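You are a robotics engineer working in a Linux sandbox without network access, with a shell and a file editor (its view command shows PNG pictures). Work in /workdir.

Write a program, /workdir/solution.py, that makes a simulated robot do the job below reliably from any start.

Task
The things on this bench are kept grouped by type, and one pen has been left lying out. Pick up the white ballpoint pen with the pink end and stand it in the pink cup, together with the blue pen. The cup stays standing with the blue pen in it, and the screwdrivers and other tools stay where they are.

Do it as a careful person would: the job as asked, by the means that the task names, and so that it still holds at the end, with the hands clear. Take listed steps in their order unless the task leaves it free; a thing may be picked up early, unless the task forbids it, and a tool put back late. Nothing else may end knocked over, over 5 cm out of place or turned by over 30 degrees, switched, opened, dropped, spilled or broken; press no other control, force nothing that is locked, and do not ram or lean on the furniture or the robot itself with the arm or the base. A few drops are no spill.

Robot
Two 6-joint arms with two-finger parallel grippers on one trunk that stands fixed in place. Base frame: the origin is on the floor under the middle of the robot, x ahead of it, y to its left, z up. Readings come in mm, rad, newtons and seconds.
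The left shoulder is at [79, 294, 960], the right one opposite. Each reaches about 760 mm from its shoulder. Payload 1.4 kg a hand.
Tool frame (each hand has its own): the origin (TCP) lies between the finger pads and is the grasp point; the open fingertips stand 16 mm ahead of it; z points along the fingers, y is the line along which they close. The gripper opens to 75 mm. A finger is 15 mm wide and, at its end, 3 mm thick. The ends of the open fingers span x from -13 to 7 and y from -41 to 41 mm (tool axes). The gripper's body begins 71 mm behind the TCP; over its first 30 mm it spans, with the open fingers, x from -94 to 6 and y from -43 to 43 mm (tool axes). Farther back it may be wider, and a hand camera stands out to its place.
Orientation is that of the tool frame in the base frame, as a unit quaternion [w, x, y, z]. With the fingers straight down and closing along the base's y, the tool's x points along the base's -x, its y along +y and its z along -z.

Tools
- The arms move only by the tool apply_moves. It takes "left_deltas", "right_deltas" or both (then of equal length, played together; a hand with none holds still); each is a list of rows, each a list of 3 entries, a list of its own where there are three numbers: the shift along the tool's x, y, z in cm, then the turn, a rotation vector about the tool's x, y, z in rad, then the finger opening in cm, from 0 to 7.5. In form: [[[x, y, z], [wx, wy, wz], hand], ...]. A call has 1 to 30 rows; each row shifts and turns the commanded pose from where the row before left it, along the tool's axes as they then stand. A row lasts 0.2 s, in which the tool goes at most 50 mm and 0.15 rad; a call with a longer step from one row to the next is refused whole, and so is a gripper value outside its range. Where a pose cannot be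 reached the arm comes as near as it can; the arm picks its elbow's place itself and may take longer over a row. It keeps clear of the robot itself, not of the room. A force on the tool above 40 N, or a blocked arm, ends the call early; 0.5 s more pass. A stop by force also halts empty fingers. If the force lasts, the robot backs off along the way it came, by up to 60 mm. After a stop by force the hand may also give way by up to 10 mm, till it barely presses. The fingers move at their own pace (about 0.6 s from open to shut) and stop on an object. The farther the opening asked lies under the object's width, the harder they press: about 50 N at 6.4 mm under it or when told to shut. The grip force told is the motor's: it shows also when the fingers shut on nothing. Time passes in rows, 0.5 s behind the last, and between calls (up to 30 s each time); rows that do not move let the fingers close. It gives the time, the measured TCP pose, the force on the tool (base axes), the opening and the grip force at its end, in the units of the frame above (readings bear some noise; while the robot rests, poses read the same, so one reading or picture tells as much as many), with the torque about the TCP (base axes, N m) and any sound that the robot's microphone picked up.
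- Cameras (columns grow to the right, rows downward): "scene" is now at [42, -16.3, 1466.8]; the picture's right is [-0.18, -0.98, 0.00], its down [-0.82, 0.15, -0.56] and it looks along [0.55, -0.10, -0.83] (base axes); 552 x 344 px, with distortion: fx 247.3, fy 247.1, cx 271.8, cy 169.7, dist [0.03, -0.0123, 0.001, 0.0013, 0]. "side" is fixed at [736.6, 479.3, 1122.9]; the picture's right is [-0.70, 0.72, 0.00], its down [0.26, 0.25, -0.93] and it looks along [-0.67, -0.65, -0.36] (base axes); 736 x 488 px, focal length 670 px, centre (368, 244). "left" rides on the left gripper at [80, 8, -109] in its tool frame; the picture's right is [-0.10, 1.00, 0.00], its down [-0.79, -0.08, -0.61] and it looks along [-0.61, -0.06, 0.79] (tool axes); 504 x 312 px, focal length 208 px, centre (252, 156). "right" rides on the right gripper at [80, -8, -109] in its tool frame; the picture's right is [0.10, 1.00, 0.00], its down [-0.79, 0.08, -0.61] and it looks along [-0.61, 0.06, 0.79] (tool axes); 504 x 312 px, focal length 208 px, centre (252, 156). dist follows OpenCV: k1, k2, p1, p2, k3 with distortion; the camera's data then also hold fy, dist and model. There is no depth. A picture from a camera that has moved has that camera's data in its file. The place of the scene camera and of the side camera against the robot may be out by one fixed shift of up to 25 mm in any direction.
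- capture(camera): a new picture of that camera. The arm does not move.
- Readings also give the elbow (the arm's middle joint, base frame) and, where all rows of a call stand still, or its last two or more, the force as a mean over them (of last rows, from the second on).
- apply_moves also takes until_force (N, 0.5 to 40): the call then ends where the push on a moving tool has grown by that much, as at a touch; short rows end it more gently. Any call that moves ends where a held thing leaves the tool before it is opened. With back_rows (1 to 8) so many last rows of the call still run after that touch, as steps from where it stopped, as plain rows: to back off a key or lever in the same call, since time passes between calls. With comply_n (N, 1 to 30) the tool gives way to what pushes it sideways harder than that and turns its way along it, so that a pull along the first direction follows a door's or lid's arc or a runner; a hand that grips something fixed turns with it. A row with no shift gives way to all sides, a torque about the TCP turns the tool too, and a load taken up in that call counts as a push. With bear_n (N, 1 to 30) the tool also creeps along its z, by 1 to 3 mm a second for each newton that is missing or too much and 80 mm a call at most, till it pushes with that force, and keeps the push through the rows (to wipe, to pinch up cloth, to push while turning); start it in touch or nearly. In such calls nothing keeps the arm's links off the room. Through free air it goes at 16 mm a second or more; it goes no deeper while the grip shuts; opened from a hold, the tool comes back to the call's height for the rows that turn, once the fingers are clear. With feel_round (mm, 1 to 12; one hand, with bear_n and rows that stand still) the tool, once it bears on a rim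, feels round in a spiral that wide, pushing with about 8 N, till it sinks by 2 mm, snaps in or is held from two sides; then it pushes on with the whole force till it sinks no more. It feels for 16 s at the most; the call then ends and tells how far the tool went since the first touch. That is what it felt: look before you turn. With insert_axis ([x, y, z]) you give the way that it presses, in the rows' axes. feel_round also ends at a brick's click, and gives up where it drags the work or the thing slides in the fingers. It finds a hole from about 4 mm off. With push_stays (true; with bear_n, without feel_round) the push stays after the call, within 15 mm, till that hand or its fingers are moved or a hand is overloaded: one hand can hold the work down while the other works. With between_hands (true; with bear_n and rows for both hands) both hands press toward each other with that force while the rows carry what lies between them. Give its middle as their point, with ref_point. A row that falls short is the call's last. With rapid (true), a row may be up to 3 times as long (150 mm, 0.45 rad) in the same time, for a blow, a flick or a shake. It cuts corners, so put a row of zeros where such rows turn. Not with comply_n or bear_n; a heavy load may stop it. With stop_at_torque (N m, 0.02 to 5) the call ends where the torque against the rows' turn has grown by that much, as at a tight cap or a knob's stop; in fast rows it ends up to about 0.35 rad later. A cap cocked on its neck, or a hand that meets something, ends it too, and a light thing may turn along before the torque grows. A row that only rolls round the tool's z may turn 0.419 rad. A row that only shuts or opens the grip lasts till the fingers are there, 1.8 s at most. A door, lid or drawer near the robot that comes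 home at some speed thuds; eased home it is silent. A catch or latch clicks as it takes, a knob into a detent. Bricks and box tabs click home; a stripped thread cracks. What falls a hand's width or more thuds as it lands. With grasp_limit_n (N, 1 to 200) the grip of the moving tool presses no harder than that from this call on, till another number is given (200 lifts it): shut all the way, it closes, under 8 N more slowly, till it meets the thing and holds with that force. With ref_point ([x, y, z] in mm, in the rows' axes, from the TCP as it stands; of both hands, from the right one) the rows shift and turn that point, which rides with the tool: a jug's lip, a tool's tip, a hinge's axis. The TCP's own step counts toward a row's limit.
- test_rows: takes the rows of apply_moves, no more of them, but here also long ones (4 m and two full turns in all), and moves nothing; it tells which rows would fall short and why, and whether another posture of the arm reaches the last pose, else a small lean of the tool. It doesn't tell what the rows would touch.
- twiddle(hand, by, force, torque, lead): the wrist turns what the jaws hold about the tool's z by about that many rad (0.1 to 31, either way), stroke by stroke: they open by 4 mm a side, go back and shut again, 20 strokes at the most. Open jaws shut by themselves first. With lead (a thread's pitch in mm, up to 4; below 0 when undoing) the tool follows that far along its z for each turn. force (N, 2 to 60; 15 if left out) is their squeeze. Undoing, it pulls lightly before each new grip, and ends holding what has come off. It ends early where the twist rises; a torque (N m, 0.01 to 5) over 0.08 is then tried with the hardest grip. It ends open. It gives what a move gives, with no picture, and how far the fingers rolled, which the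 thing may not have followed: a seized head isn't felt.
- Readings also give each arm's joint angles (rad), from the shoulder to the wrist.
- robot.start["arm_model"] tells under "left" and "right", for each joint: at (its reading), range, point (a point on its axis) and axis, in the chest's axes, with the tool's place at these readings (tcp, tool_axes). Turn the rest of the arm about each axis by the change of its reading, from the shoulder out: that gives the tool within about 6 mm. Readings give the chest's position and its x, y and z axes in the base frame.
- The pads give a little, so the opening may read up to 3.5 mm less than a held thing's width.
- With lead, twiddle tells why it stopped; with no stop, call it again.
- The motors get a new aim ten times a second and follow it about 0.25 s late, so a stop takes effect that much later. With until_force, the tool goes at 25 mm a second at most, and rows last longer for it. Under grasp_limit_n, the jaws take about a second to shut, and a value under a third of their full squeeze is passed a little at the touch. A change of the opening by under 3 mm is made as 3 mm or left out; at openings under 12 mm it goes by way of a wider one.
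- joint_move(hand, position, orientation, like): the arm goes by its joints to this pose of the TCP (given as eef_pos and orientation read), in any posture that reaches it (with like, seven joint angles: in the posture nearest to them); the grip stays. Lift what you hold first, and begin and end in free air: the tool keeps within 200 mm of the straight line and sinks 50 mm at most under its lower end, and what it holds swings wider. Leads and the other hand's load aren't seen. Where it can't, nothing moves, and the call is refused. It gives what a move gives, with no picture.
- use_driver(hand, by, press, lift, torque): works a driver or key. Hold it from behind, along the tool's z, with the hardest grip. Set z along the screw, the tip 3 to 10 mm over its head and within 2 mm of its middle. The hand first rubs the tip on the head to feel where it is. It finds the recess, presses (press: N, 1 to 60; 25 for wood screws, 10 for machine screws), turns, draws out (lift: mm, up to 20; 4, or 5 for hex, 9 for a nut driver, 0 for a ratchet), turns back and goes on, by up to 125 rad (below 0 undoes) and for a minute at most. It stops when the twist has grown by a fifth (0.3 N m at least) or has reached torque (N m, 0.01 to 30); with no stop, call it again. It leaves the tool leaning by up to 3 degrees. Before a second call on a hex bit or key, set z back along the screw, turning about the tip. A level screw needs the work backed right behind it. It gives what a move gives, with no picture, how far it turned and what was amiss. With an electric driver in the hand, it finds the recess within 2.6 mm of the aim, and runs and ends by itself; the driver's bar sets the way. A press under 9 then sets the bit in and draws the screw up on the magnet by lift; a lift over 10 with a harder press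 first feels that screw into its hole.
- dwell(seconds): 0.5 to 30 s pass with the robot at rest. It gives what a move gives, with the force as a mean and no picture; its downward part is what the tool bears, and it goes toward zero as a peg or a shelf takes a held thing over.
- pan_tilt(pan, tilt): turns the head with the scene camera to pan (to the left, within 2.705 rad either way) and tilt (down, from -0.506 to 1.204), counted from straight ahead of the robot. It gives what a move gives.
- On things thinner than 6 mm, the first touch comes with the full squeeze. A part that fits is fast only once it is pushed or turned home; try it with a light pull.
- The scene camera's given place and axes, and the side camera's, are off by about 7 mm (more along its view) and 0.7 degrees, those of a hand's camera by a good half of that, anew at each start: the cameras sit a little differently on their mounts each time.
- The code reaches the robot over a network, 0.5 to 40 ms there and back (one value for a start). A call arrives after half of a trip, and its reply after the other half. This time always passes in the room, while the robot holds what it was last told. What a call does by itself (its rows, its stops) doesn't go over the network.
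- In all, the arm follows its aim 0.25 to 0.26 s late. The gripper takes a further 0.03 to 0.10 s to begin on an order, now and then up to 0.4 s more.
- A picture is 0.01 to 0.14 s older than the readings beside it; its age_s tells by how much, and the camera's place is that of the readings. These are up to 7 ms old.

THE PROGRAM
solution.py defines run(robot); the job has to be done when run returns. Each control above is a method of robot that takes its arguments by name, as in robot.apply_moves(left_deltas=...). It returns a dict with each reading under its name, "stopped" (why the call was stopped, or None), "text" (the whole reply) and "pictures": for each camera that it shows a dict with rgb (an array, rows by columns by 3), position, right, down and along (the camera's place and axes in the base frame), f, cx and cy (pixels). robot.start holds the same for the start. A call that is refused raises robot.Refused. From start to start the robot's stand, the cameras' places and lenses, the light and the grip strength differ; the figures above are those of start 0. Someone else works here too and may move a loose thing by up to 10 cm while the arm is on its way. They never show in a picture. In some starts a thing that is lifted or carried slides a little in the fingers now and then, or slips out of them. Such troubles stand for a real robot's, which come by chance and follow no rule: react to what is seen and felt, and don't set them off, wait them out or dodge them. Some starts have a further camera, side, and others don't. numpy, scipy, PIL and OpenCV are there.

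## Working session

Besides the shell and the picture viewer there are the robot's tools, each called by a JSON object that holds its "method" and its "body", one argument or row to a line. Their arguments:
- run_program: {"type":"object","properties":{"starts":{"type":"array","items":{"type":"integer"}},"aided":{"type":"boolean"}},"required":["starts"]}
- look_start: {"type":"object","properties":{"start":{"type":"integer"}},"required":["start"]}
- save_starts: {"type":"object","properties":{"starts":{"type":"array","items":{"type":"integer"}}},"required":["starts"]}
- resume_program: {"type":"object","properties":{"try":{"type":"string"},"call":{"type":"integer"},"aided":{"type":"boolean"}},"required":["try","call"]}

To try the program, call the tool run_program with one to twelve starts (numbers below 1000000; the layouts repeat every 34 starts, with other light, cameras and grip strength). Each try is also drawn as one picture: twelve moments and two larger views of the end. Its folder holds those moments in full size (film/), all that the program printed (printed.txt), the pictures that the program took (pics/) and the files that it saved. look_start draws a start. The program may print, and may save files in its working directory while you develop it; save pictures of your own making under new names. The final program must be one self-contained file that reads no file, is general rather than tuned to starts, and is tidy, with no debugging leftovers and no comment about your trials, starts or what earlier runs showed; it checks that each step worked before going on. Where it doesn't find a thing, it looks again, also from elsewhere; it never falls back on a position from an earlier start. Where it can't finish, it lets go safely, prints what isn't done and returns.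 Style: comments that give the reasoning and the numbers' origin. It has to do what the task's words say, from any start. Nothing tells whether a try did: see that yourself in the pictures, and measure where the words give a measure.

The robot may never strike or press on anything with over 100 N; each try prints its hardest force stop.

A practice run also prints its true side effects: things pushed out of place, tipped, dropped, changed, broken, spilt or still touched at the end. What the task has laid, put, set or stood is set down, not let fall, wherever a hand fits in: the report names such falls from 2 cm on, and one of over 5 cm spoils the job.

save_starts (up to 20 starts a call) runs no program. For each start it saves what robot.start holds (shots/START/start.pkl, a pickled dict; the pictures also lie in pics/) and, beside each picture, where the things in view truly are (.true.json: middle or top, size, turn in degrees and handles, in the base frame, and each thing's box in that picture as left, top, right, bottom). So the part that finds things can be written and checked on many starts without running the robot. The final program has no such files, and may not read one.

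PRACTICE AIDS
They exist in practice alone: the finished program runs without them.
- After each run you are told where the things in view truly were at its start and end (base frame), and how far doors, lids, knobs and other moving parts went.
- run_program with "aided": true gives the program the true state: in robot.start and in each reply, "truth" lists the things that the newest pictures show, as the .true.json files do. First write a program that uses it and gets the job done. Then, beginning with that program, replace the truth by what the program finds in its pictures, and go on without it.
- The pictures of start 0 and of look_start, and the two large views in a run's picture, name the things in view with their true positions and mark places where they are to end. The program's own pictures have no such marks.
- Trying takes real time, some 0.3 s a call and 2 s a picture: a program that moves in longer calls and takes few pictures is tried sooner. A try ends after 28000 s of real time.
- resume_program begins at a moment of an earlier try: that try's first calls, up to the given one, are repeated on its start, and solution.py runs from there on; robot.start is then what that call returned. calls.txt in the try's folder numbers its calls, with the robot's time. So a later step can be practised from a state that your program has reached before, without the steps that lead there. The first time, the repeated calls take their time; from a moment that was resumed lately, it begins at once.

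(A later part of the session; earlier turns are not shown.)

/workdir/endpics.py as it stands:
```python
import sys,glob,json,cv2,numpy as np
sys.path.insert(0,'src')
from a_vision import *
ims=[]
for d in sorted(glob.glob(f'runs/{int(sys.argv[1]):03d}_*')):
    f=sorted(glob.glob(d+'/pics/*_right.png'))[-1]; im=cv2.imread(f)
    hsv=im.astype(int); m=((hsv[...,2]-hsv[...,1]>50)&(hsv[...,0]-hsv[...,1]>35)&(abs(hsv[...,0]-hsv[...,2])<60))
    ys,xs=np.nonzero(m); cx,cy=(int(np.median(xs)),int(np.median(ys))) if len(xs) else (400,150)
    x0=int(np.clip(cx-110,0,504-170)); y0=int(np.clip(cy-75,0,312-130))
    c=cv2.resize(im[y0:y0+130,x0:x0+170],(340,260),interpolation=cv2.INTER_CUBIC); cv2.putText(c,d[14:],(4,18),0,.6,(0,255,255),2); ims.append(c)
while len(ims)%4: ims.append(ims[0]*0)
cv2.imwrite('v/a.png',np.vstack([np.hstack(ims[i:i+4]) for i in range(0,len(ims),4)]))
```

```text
truly, parts that move: near clamp screw turns from -3240 (shut) to 3240 (open) degrees: -0 at the start, -0 to -0 on the way, -0 at the end; near holder jaw slides from -18 (shut) to 18 (open) mm: 0 at the start, 0 to 0 on the way, 0 at the end; far holder jaw slides from -18 (shut) to 18 (open) mm: 0 at the start, 0 to 0 on the way, 0 at the end; leg of the blue tweezers turns from 0 (shut) to 4 (open) degrees: -0 at the start, -0 to -0 on the way, -0 at the end; air flow dial turns from 0 (shut) to 240 (open) degrees: 120 at the start, 120 to 120 on the way, 120 at the end; far clamp screw turns from -3240 (shut) to 3240 (open) degrees: 0 at the start, 0 to 0 on the way, 0 at the end; temperature down key slides from 0 (shut) to 2 (open) mm: -0 at the start, -0 to -0 on the way, -0 at the end; temperature up key slides from 0 (shut) to 2 (open) mm: -0 at the start, -0 to -0 on the way, -0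 at the end
Setback: the pen slid in the fingers.
Done: the white pen stands in the cup with the blue pen.

start 813377: the program ran to its end; ended at 65 s after 65 calls; force stops 0; side effects: none; picture: runs/023_start813377/film.png
truly, at the start (base frame, mm): ballpoint pen middle [301.0, -57.0, 768.0], turned -90.0 degrees; cup top [360.0, 100.0, 764.0], turned -90.0 degrees; gel pen middle [354.0, 113.0, 815.0], turned -96.0 degrees; near holder jaw middle [334.0, 200.0, 776.0], slid to 0.0 (shut -18.0, open 18.0); pen cup middle [360.0, 100.0, 790.0], turned -90.0 degrees; far holder jaw middle [403.0, 208.0, 776.0], slid to 0.0 (shut -18.0, open 18.0); board holder middle [368.0, 215.0, 770.0], turned -83.0 degrees; near clamp screw middle [286.0, 193.0, 772.0], turned to -0.0 degrees (shut -3240.0, open 3240.0); far clamp screw middle [452.0, 215.0, 772.0], turned to 0.0 degrees (shut -3240.0, open 3240.0); dropper cap middle [448.0, 57.0, 809.0], turned -90.0 degrees; tape scrap middle [319.0, 77.0, 760.0], turned -90.0 degrees; wire offcut middle [431.0, 108.0, 761.0], turned -90.0 degrees; glue remover bottle middle [448.0, 57.0, 779.0], turned -90.0 degrees; dropper cap middle [495.0, 63.0, 811.0], turned -90.0 degrees; foam scrap middle [397.0, 48.0, 761.0], turned -90.0 degrees; tissue middle [553.0, 168.0, 824.0], its own corners [[500.0, 148.0, 766.0], [471.0, 179.0, 837.0], [601.0, 229.0, 848.0], [638.0, 155.0, 813.0]], 61% lying open
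truly, at the end (base frame, mm): ballpoint pen middle [343.0, 109.0, 826.0], turned 179.0 degrees; cup top [360.0, 100.0, 764.0], turned -90.0 degrees; temperature down key middle [293.0, -373.0, 868.0], slid to -0.0 (shut 0.0, open 2.0); gel pen middle [355.0, 113.0, 815.0], turned -94.0 degrees; temperature up key middle [283.0, -395.0, 868.0], slid to -0.0 (shut 0.0, open 2.0); near clamp screw middle [286.0, 193.0, 772.0], turned to -0.0 degrees (shut -3240.0, open 3240.0); near holder jaw middle [334.0, 200.0, 776.0], slid to 0.0 (shut -18.0, open 18.0); leg of the blue tweezers middle [286.0, -242.0, 768.0], turned to -0.0 degrees (shut 0.0, open 4.0); air flow dial middle [283.0, -382.0, 834.0], turned to 120.0 degrees (shut 0.0, open 240.0); tweezers middle [294.0, -237.0, 768.0], turned -123.0 degrees; speaker module middle [282.0, -126.0, 771.0], turned -99.0 degrees; ribbon cable middle [339.0, -133.0, 774.0], turned -99.0 degrees; warm preset key middle [270.0, -424.0, 868.0], slid to -0.0 (shut 0.0, open 2.0); phone battery middle [344.0, -136.0, 773.0], turned -99.0 degrees; precision screwdriver middle [376.0, -231.0, 768.0], turned -90.0 degrees; volume key middle [358.0, -200.0, 764.0], turned -90.0 degrees
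truly, parts that move: near holder jaw slides from -18 (shut) to 18 (open) mm: 0 at the start, 0 to 0 on the way, 0 at the end; far holder jaw slides from -18 (shut) to 18 (open) mm: 0 at the start, 0 to 0 on the way, 0 at the end; near clamp screw turns from -3240 (shut) to 3240 (open) degrees: -0 at the start, -0 to -0 on the way, -0 at the end; far clamp screw turns from -3240 (shut) to 3240 (open) degrees: 0 at the start, 0 to 0 on the way, 0 at the end; temperature down key slides from 0 (shut) to 2 (open) mm: -0 at the start, -0 to -0 on the way, -0 at the end; temperature up key slides from 0 (shut) to 2 (open) mm: -0 at the start, -0 to -0 on the way, -0 at the end; leg of the blue tweezers turns from 0 (shut) to 4 (open) degrees: -0 at the start, -0 to -0 on the way, -0 at the end; air flow dial turns from 0 (shut) to 240 (open) degrees: 120 at the start, 120 to 120 on the way, 120 at the end
Done: the white pen stands in the cup with the blue pen.

start 950505: the program ran to its end; ended at 63 s after 61 calls; force stops 0; side effects: none; picture: runs/023_start950505/film.png
truly, at the start (base frame, mm): ballpoint pen middle [351.0, -107.0, 768.0], turned -90.0 degrees; cup top [410.0, 50.0, 764.0], turned -90.0 degrees; gel pen middle [404.0, 62.0, 815.0], turned -96.0 degrees; pen cup middle [410.0, 50.0, 790.0], turned -90.0 degrees; near clamp screw middle [336.0, 143.0, 772.0], turned to -0.0 degrees (shut -3240.0, open 3240.0); near holder jaw middle [384.0, 150.0, 776.0], slid to 0.0 (shut -18.0, open 18.0); board holder middle [418.0, 165.0, 770.0], turned -83.0 degrees; far holder jaw middle [453.0, 158.0, 776.0], slid to 0.0 (shut -18.0, open 18.0); speaker module middle [332.0, -176.0, 771.0], turned -99.0 degrees; dropper cap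 middle [498.0, 7.0, 809.0], turned -90.0 degrees; foam scrap middle [447.0, -2.0, 761.0], turned -90.0 degrees; ribbon cable middle [389.0, -183.0, 774.0], turned -99.0 degrees; wire offcut middle [481.0, 58.0, 761.0], turned -90.0 degrees; phone battery middle [394.0, -186.0, 773.0], turned -99.0 degrees; glue remover bottle middle [498.0, 7.0, 779.0], turned -90.0 degrees; opened phone middle [401.0, -187.0, 772.0], turned -99.0 degrees
truly, at the end (base frame, mm): ballpoint pen middle [392.0, 57.0, 826.0], turned 116.0 degrees; cup top [410.0, 50.0, 764.0], turned -90.0 degrees; speaker module middle [332.0, -176.0, 771.0], turned -99.0 degrees; near clamp screw middle [336.0, 143.0, 772.0], turned to -0.0 degrees (shut -3240.0, open 3240.0); ribbon cable middle [389.0, -183.0, 774.0], turned -99.0 degrees; leg of the blue tweezers middle [336.0, -292.0, 768.0], turned to -0.0 degrees (shut 0.0, open 4.0); phone battery middle [394.0, -186.0, 773.0], turned -99.0 degrees; near holder jaw middle [384.0, 150.0, 776.0], slid to 0.0 (shut -18.0, open 18.0); tweezers middle [344.0, -287.0, 768.0], turned -123.0 degrees; temperature down key middle [343.0, -423.0, 868.0], slid to -0.0 (shut 0.0, open 2.0); opened phone middle [401.0, -187.0, 772.0], turned -99.0 degrees; gel pen middle [404.0, 62.0, 815.0], turned -98.0 degrees; repair mat middle [401.0, -174.0, 761.0], turned -88.0 degrees; temperature up key middle [333.0, -445.0, 868.0], slid to -0.0 (shut 0.0, open 2.0); board holder middle [418.0, 165.0, 770.0], turned -83.0 degrees; precision screwdriver middle [426.0, -281.0, 768.0], turned -90.0 degrees
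truly, parts that move: near clamp screw turns from -3240 (shut) to 3240 (open) degrees: -0 at the start, -0 to -0 on the way, -0 at the end; near holder jaw slides from -18 (shut) to 18 (open) mm: 0 at the start, 0 to 0 on the way, 0 at the end; far holder jaw slides from -18 (shut) to 18 (open) mm: 0 at the start, 0 to 0 on the way, 0 at the end; leg of the blue tweezers turns from 0 (shut) to 4 (open) degrees: -0 at the start, -0 to -0 on the way, -0 at the end; temperature down key slides from 0 (shut) to 2 (open) mm: -0 at the start, -0 to -0 on the way, -0 at the end; temperature up key slides from 0 (shut) to 2 (open) mm: -0 at the start, -0 to -0 on the way, -0 at the end; air flow dial turns from 0 (shut) to 240 (open) degrees: 120 at the start, 120 to 120 on the way, 120 at the end; far clamp screw turns from -3240 (shut) to 3240 (open) degrees: 0 at the start, 0 to 0 on the way, 0 at the end
Done: the white pen stands in the cup with the blue pen.
```

```bash
cd /workdir && python3 endpics.py 23; cat runs/023_*/printed.txt | sort | uniq -c; tail -8 runs/023_start26421/calls.txt; cat src/a_vision.py src/b_job.py | cmp - solution.py && echo same
```

```text
     12 Done: the white pen stands in the cup with the blue pen.
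      2 Setback: the pen slid in the fingers.
62 62.0 s capture
63 63.3 s capture
64 65.3 s pan_tilt
65 65.3 s capture
66 68.1 s apply_moves
67 68.1 s capture
68 69.8 s apply_moves
69 70.1 s capture
same
```

View /workdir/v/a.png

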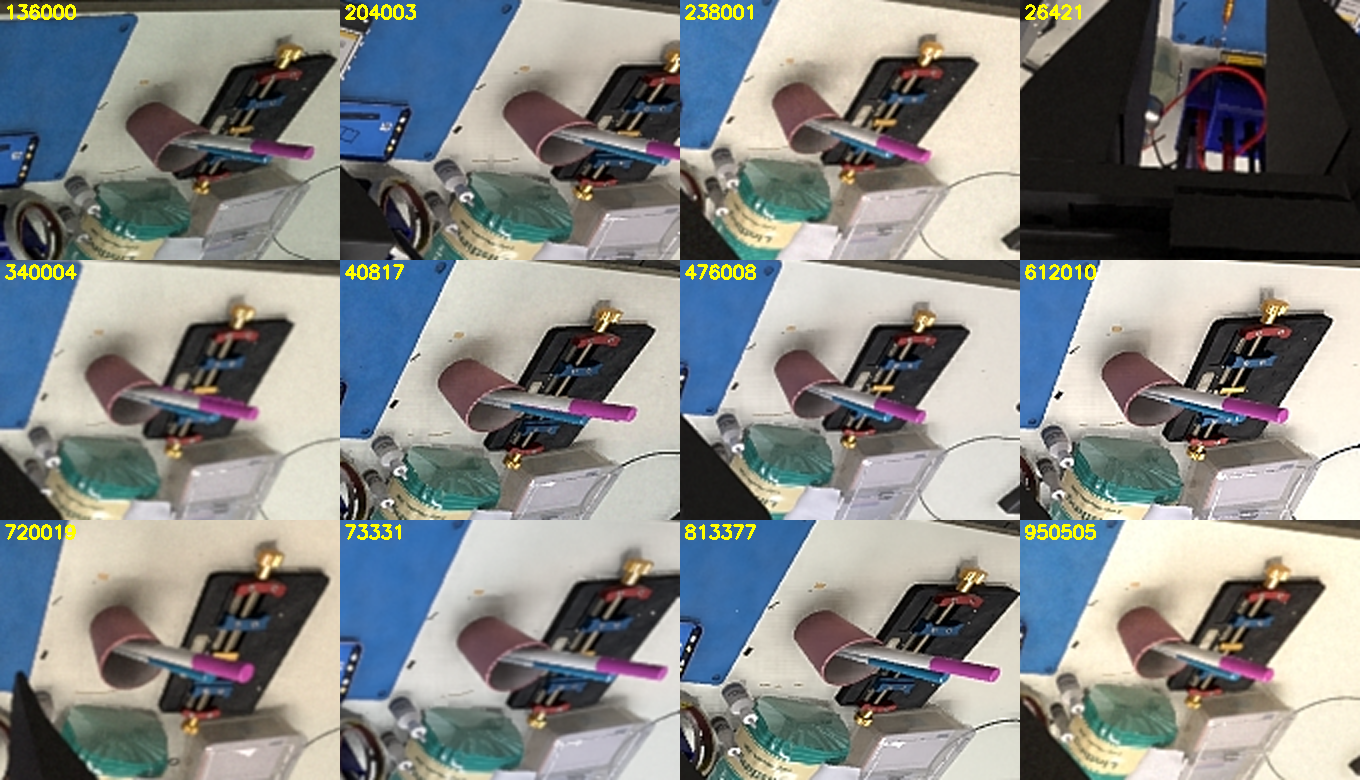

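```bash
cd /workdir && ls runs/023_start26421/pics/*.png | tail -6; ls runs/023_start720019/pics/*.png | tail -6; tail -12 runs/023_start720019/calls.txt; python3 - <<'E'
import glob,cv2,numpy as np
rows=[]
for d in ('runs/023_start26421','runs/023_start720019'):
    fs=sorted(glob.glob(d+'/pics/*.png'))[-5:]
    ims=[]
    for f in fs:
        im=cv2.resize(cv2.imread(f),(504,312)); cv2.putText(im,d[14:]+' '+f.split('/')[-1],(4,18),0,.6,(0,255,255),2); ims.append(im)
    ims.append(ims[0]*0)
    rows+= [np.hstack(ims[:3]),np.hstack(ims[3:])]
cv2.imwrite('v/b.png',np.vstack(rows))
E
```

```text
runs/023_start26421/pics/067_left.png
runs/023_start26421/pics/072_right.png
runs/023_start26421/pics/073_left.png
runs/023_start26421/pics/075_scene.png
runs/023_start26421/pics/077_right.png
runs/023_start26421/pics/079_right.png
runs/023_start720019/pics/093_right.png
runs/023_start720019/pics/094_left.png
runs/023_start720019/pics/097_scene.png
runs/023_start720019/pics/099_right.png
runs/023_start720019/pics/103_left.png
runs/023_start720019/pics/106_right.png
81 81.9 s capture
82 83.5 s pan_tilt
83 83.5 s capture
84 85.4 s apply_moves
85 85.4 s capture
86 87.2 s apply_moves
87 89.1 s apply_moves
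88 89.2 s capture
89 90.9 s apply_moves
90 92.6 s apply_moves
91 92.7 s capture
92 94.2 s apply_moves
```

View /workdir/v/b.png

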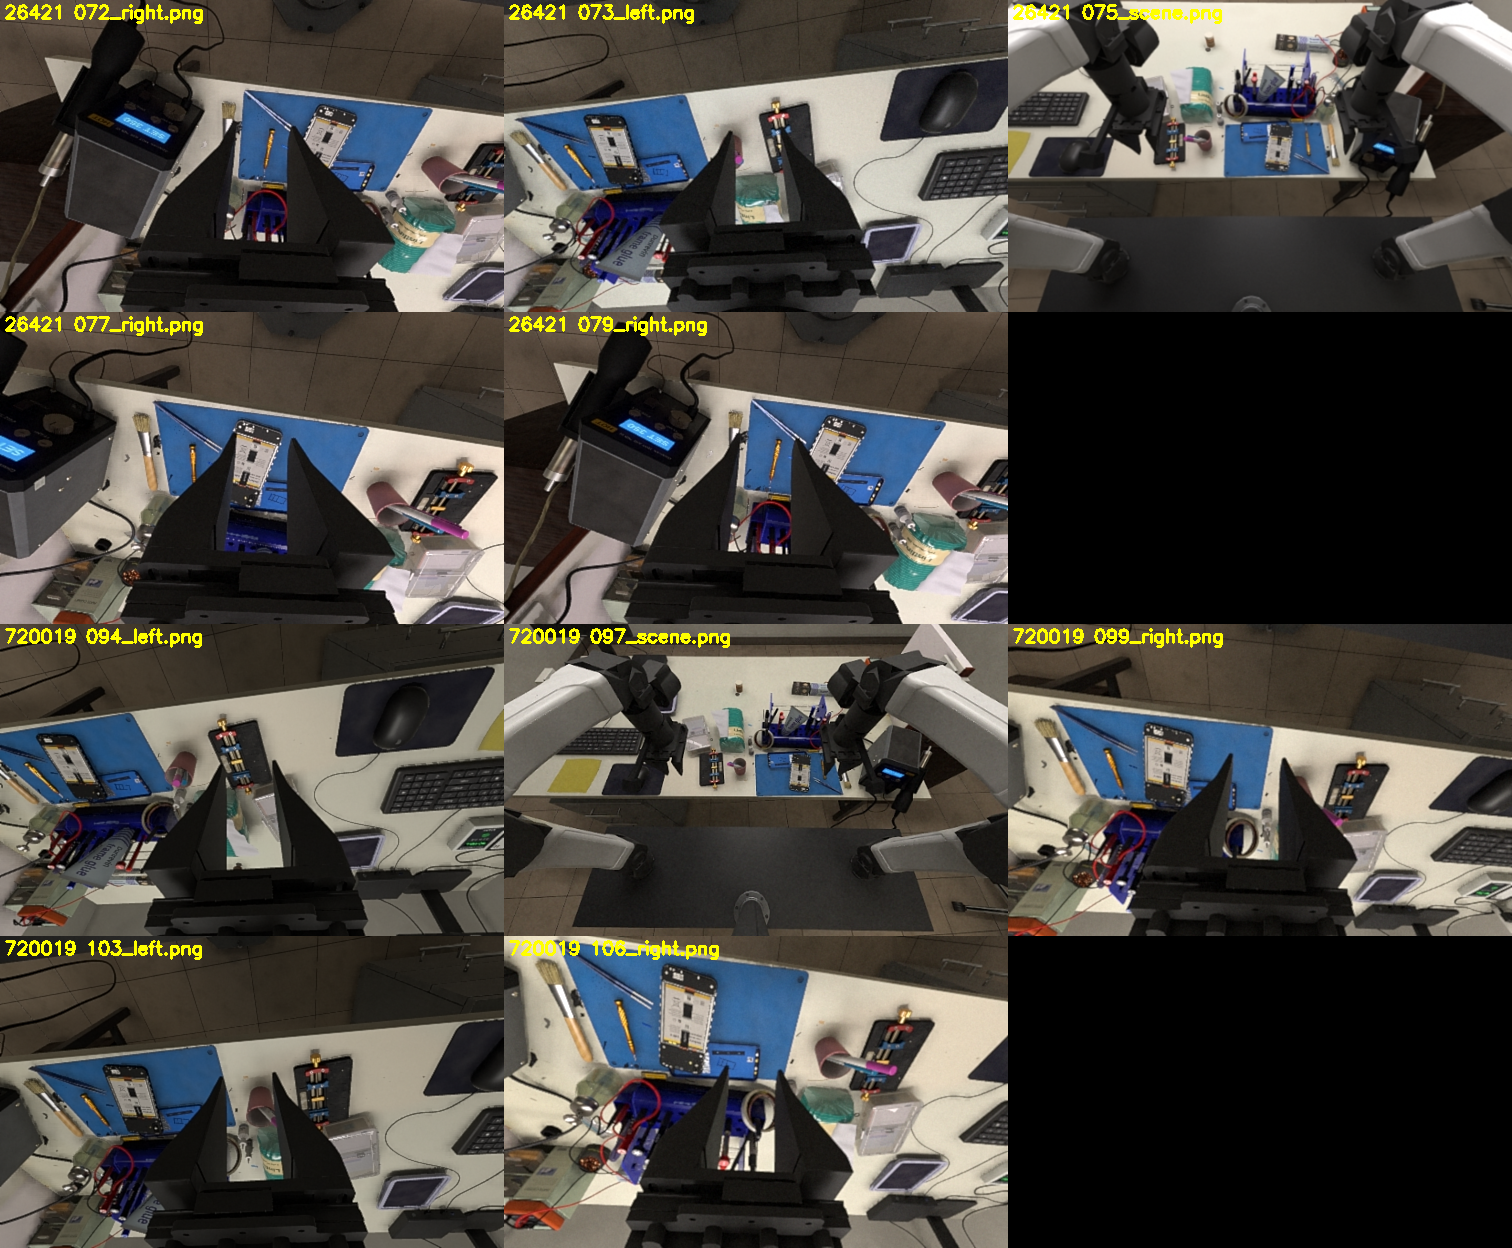

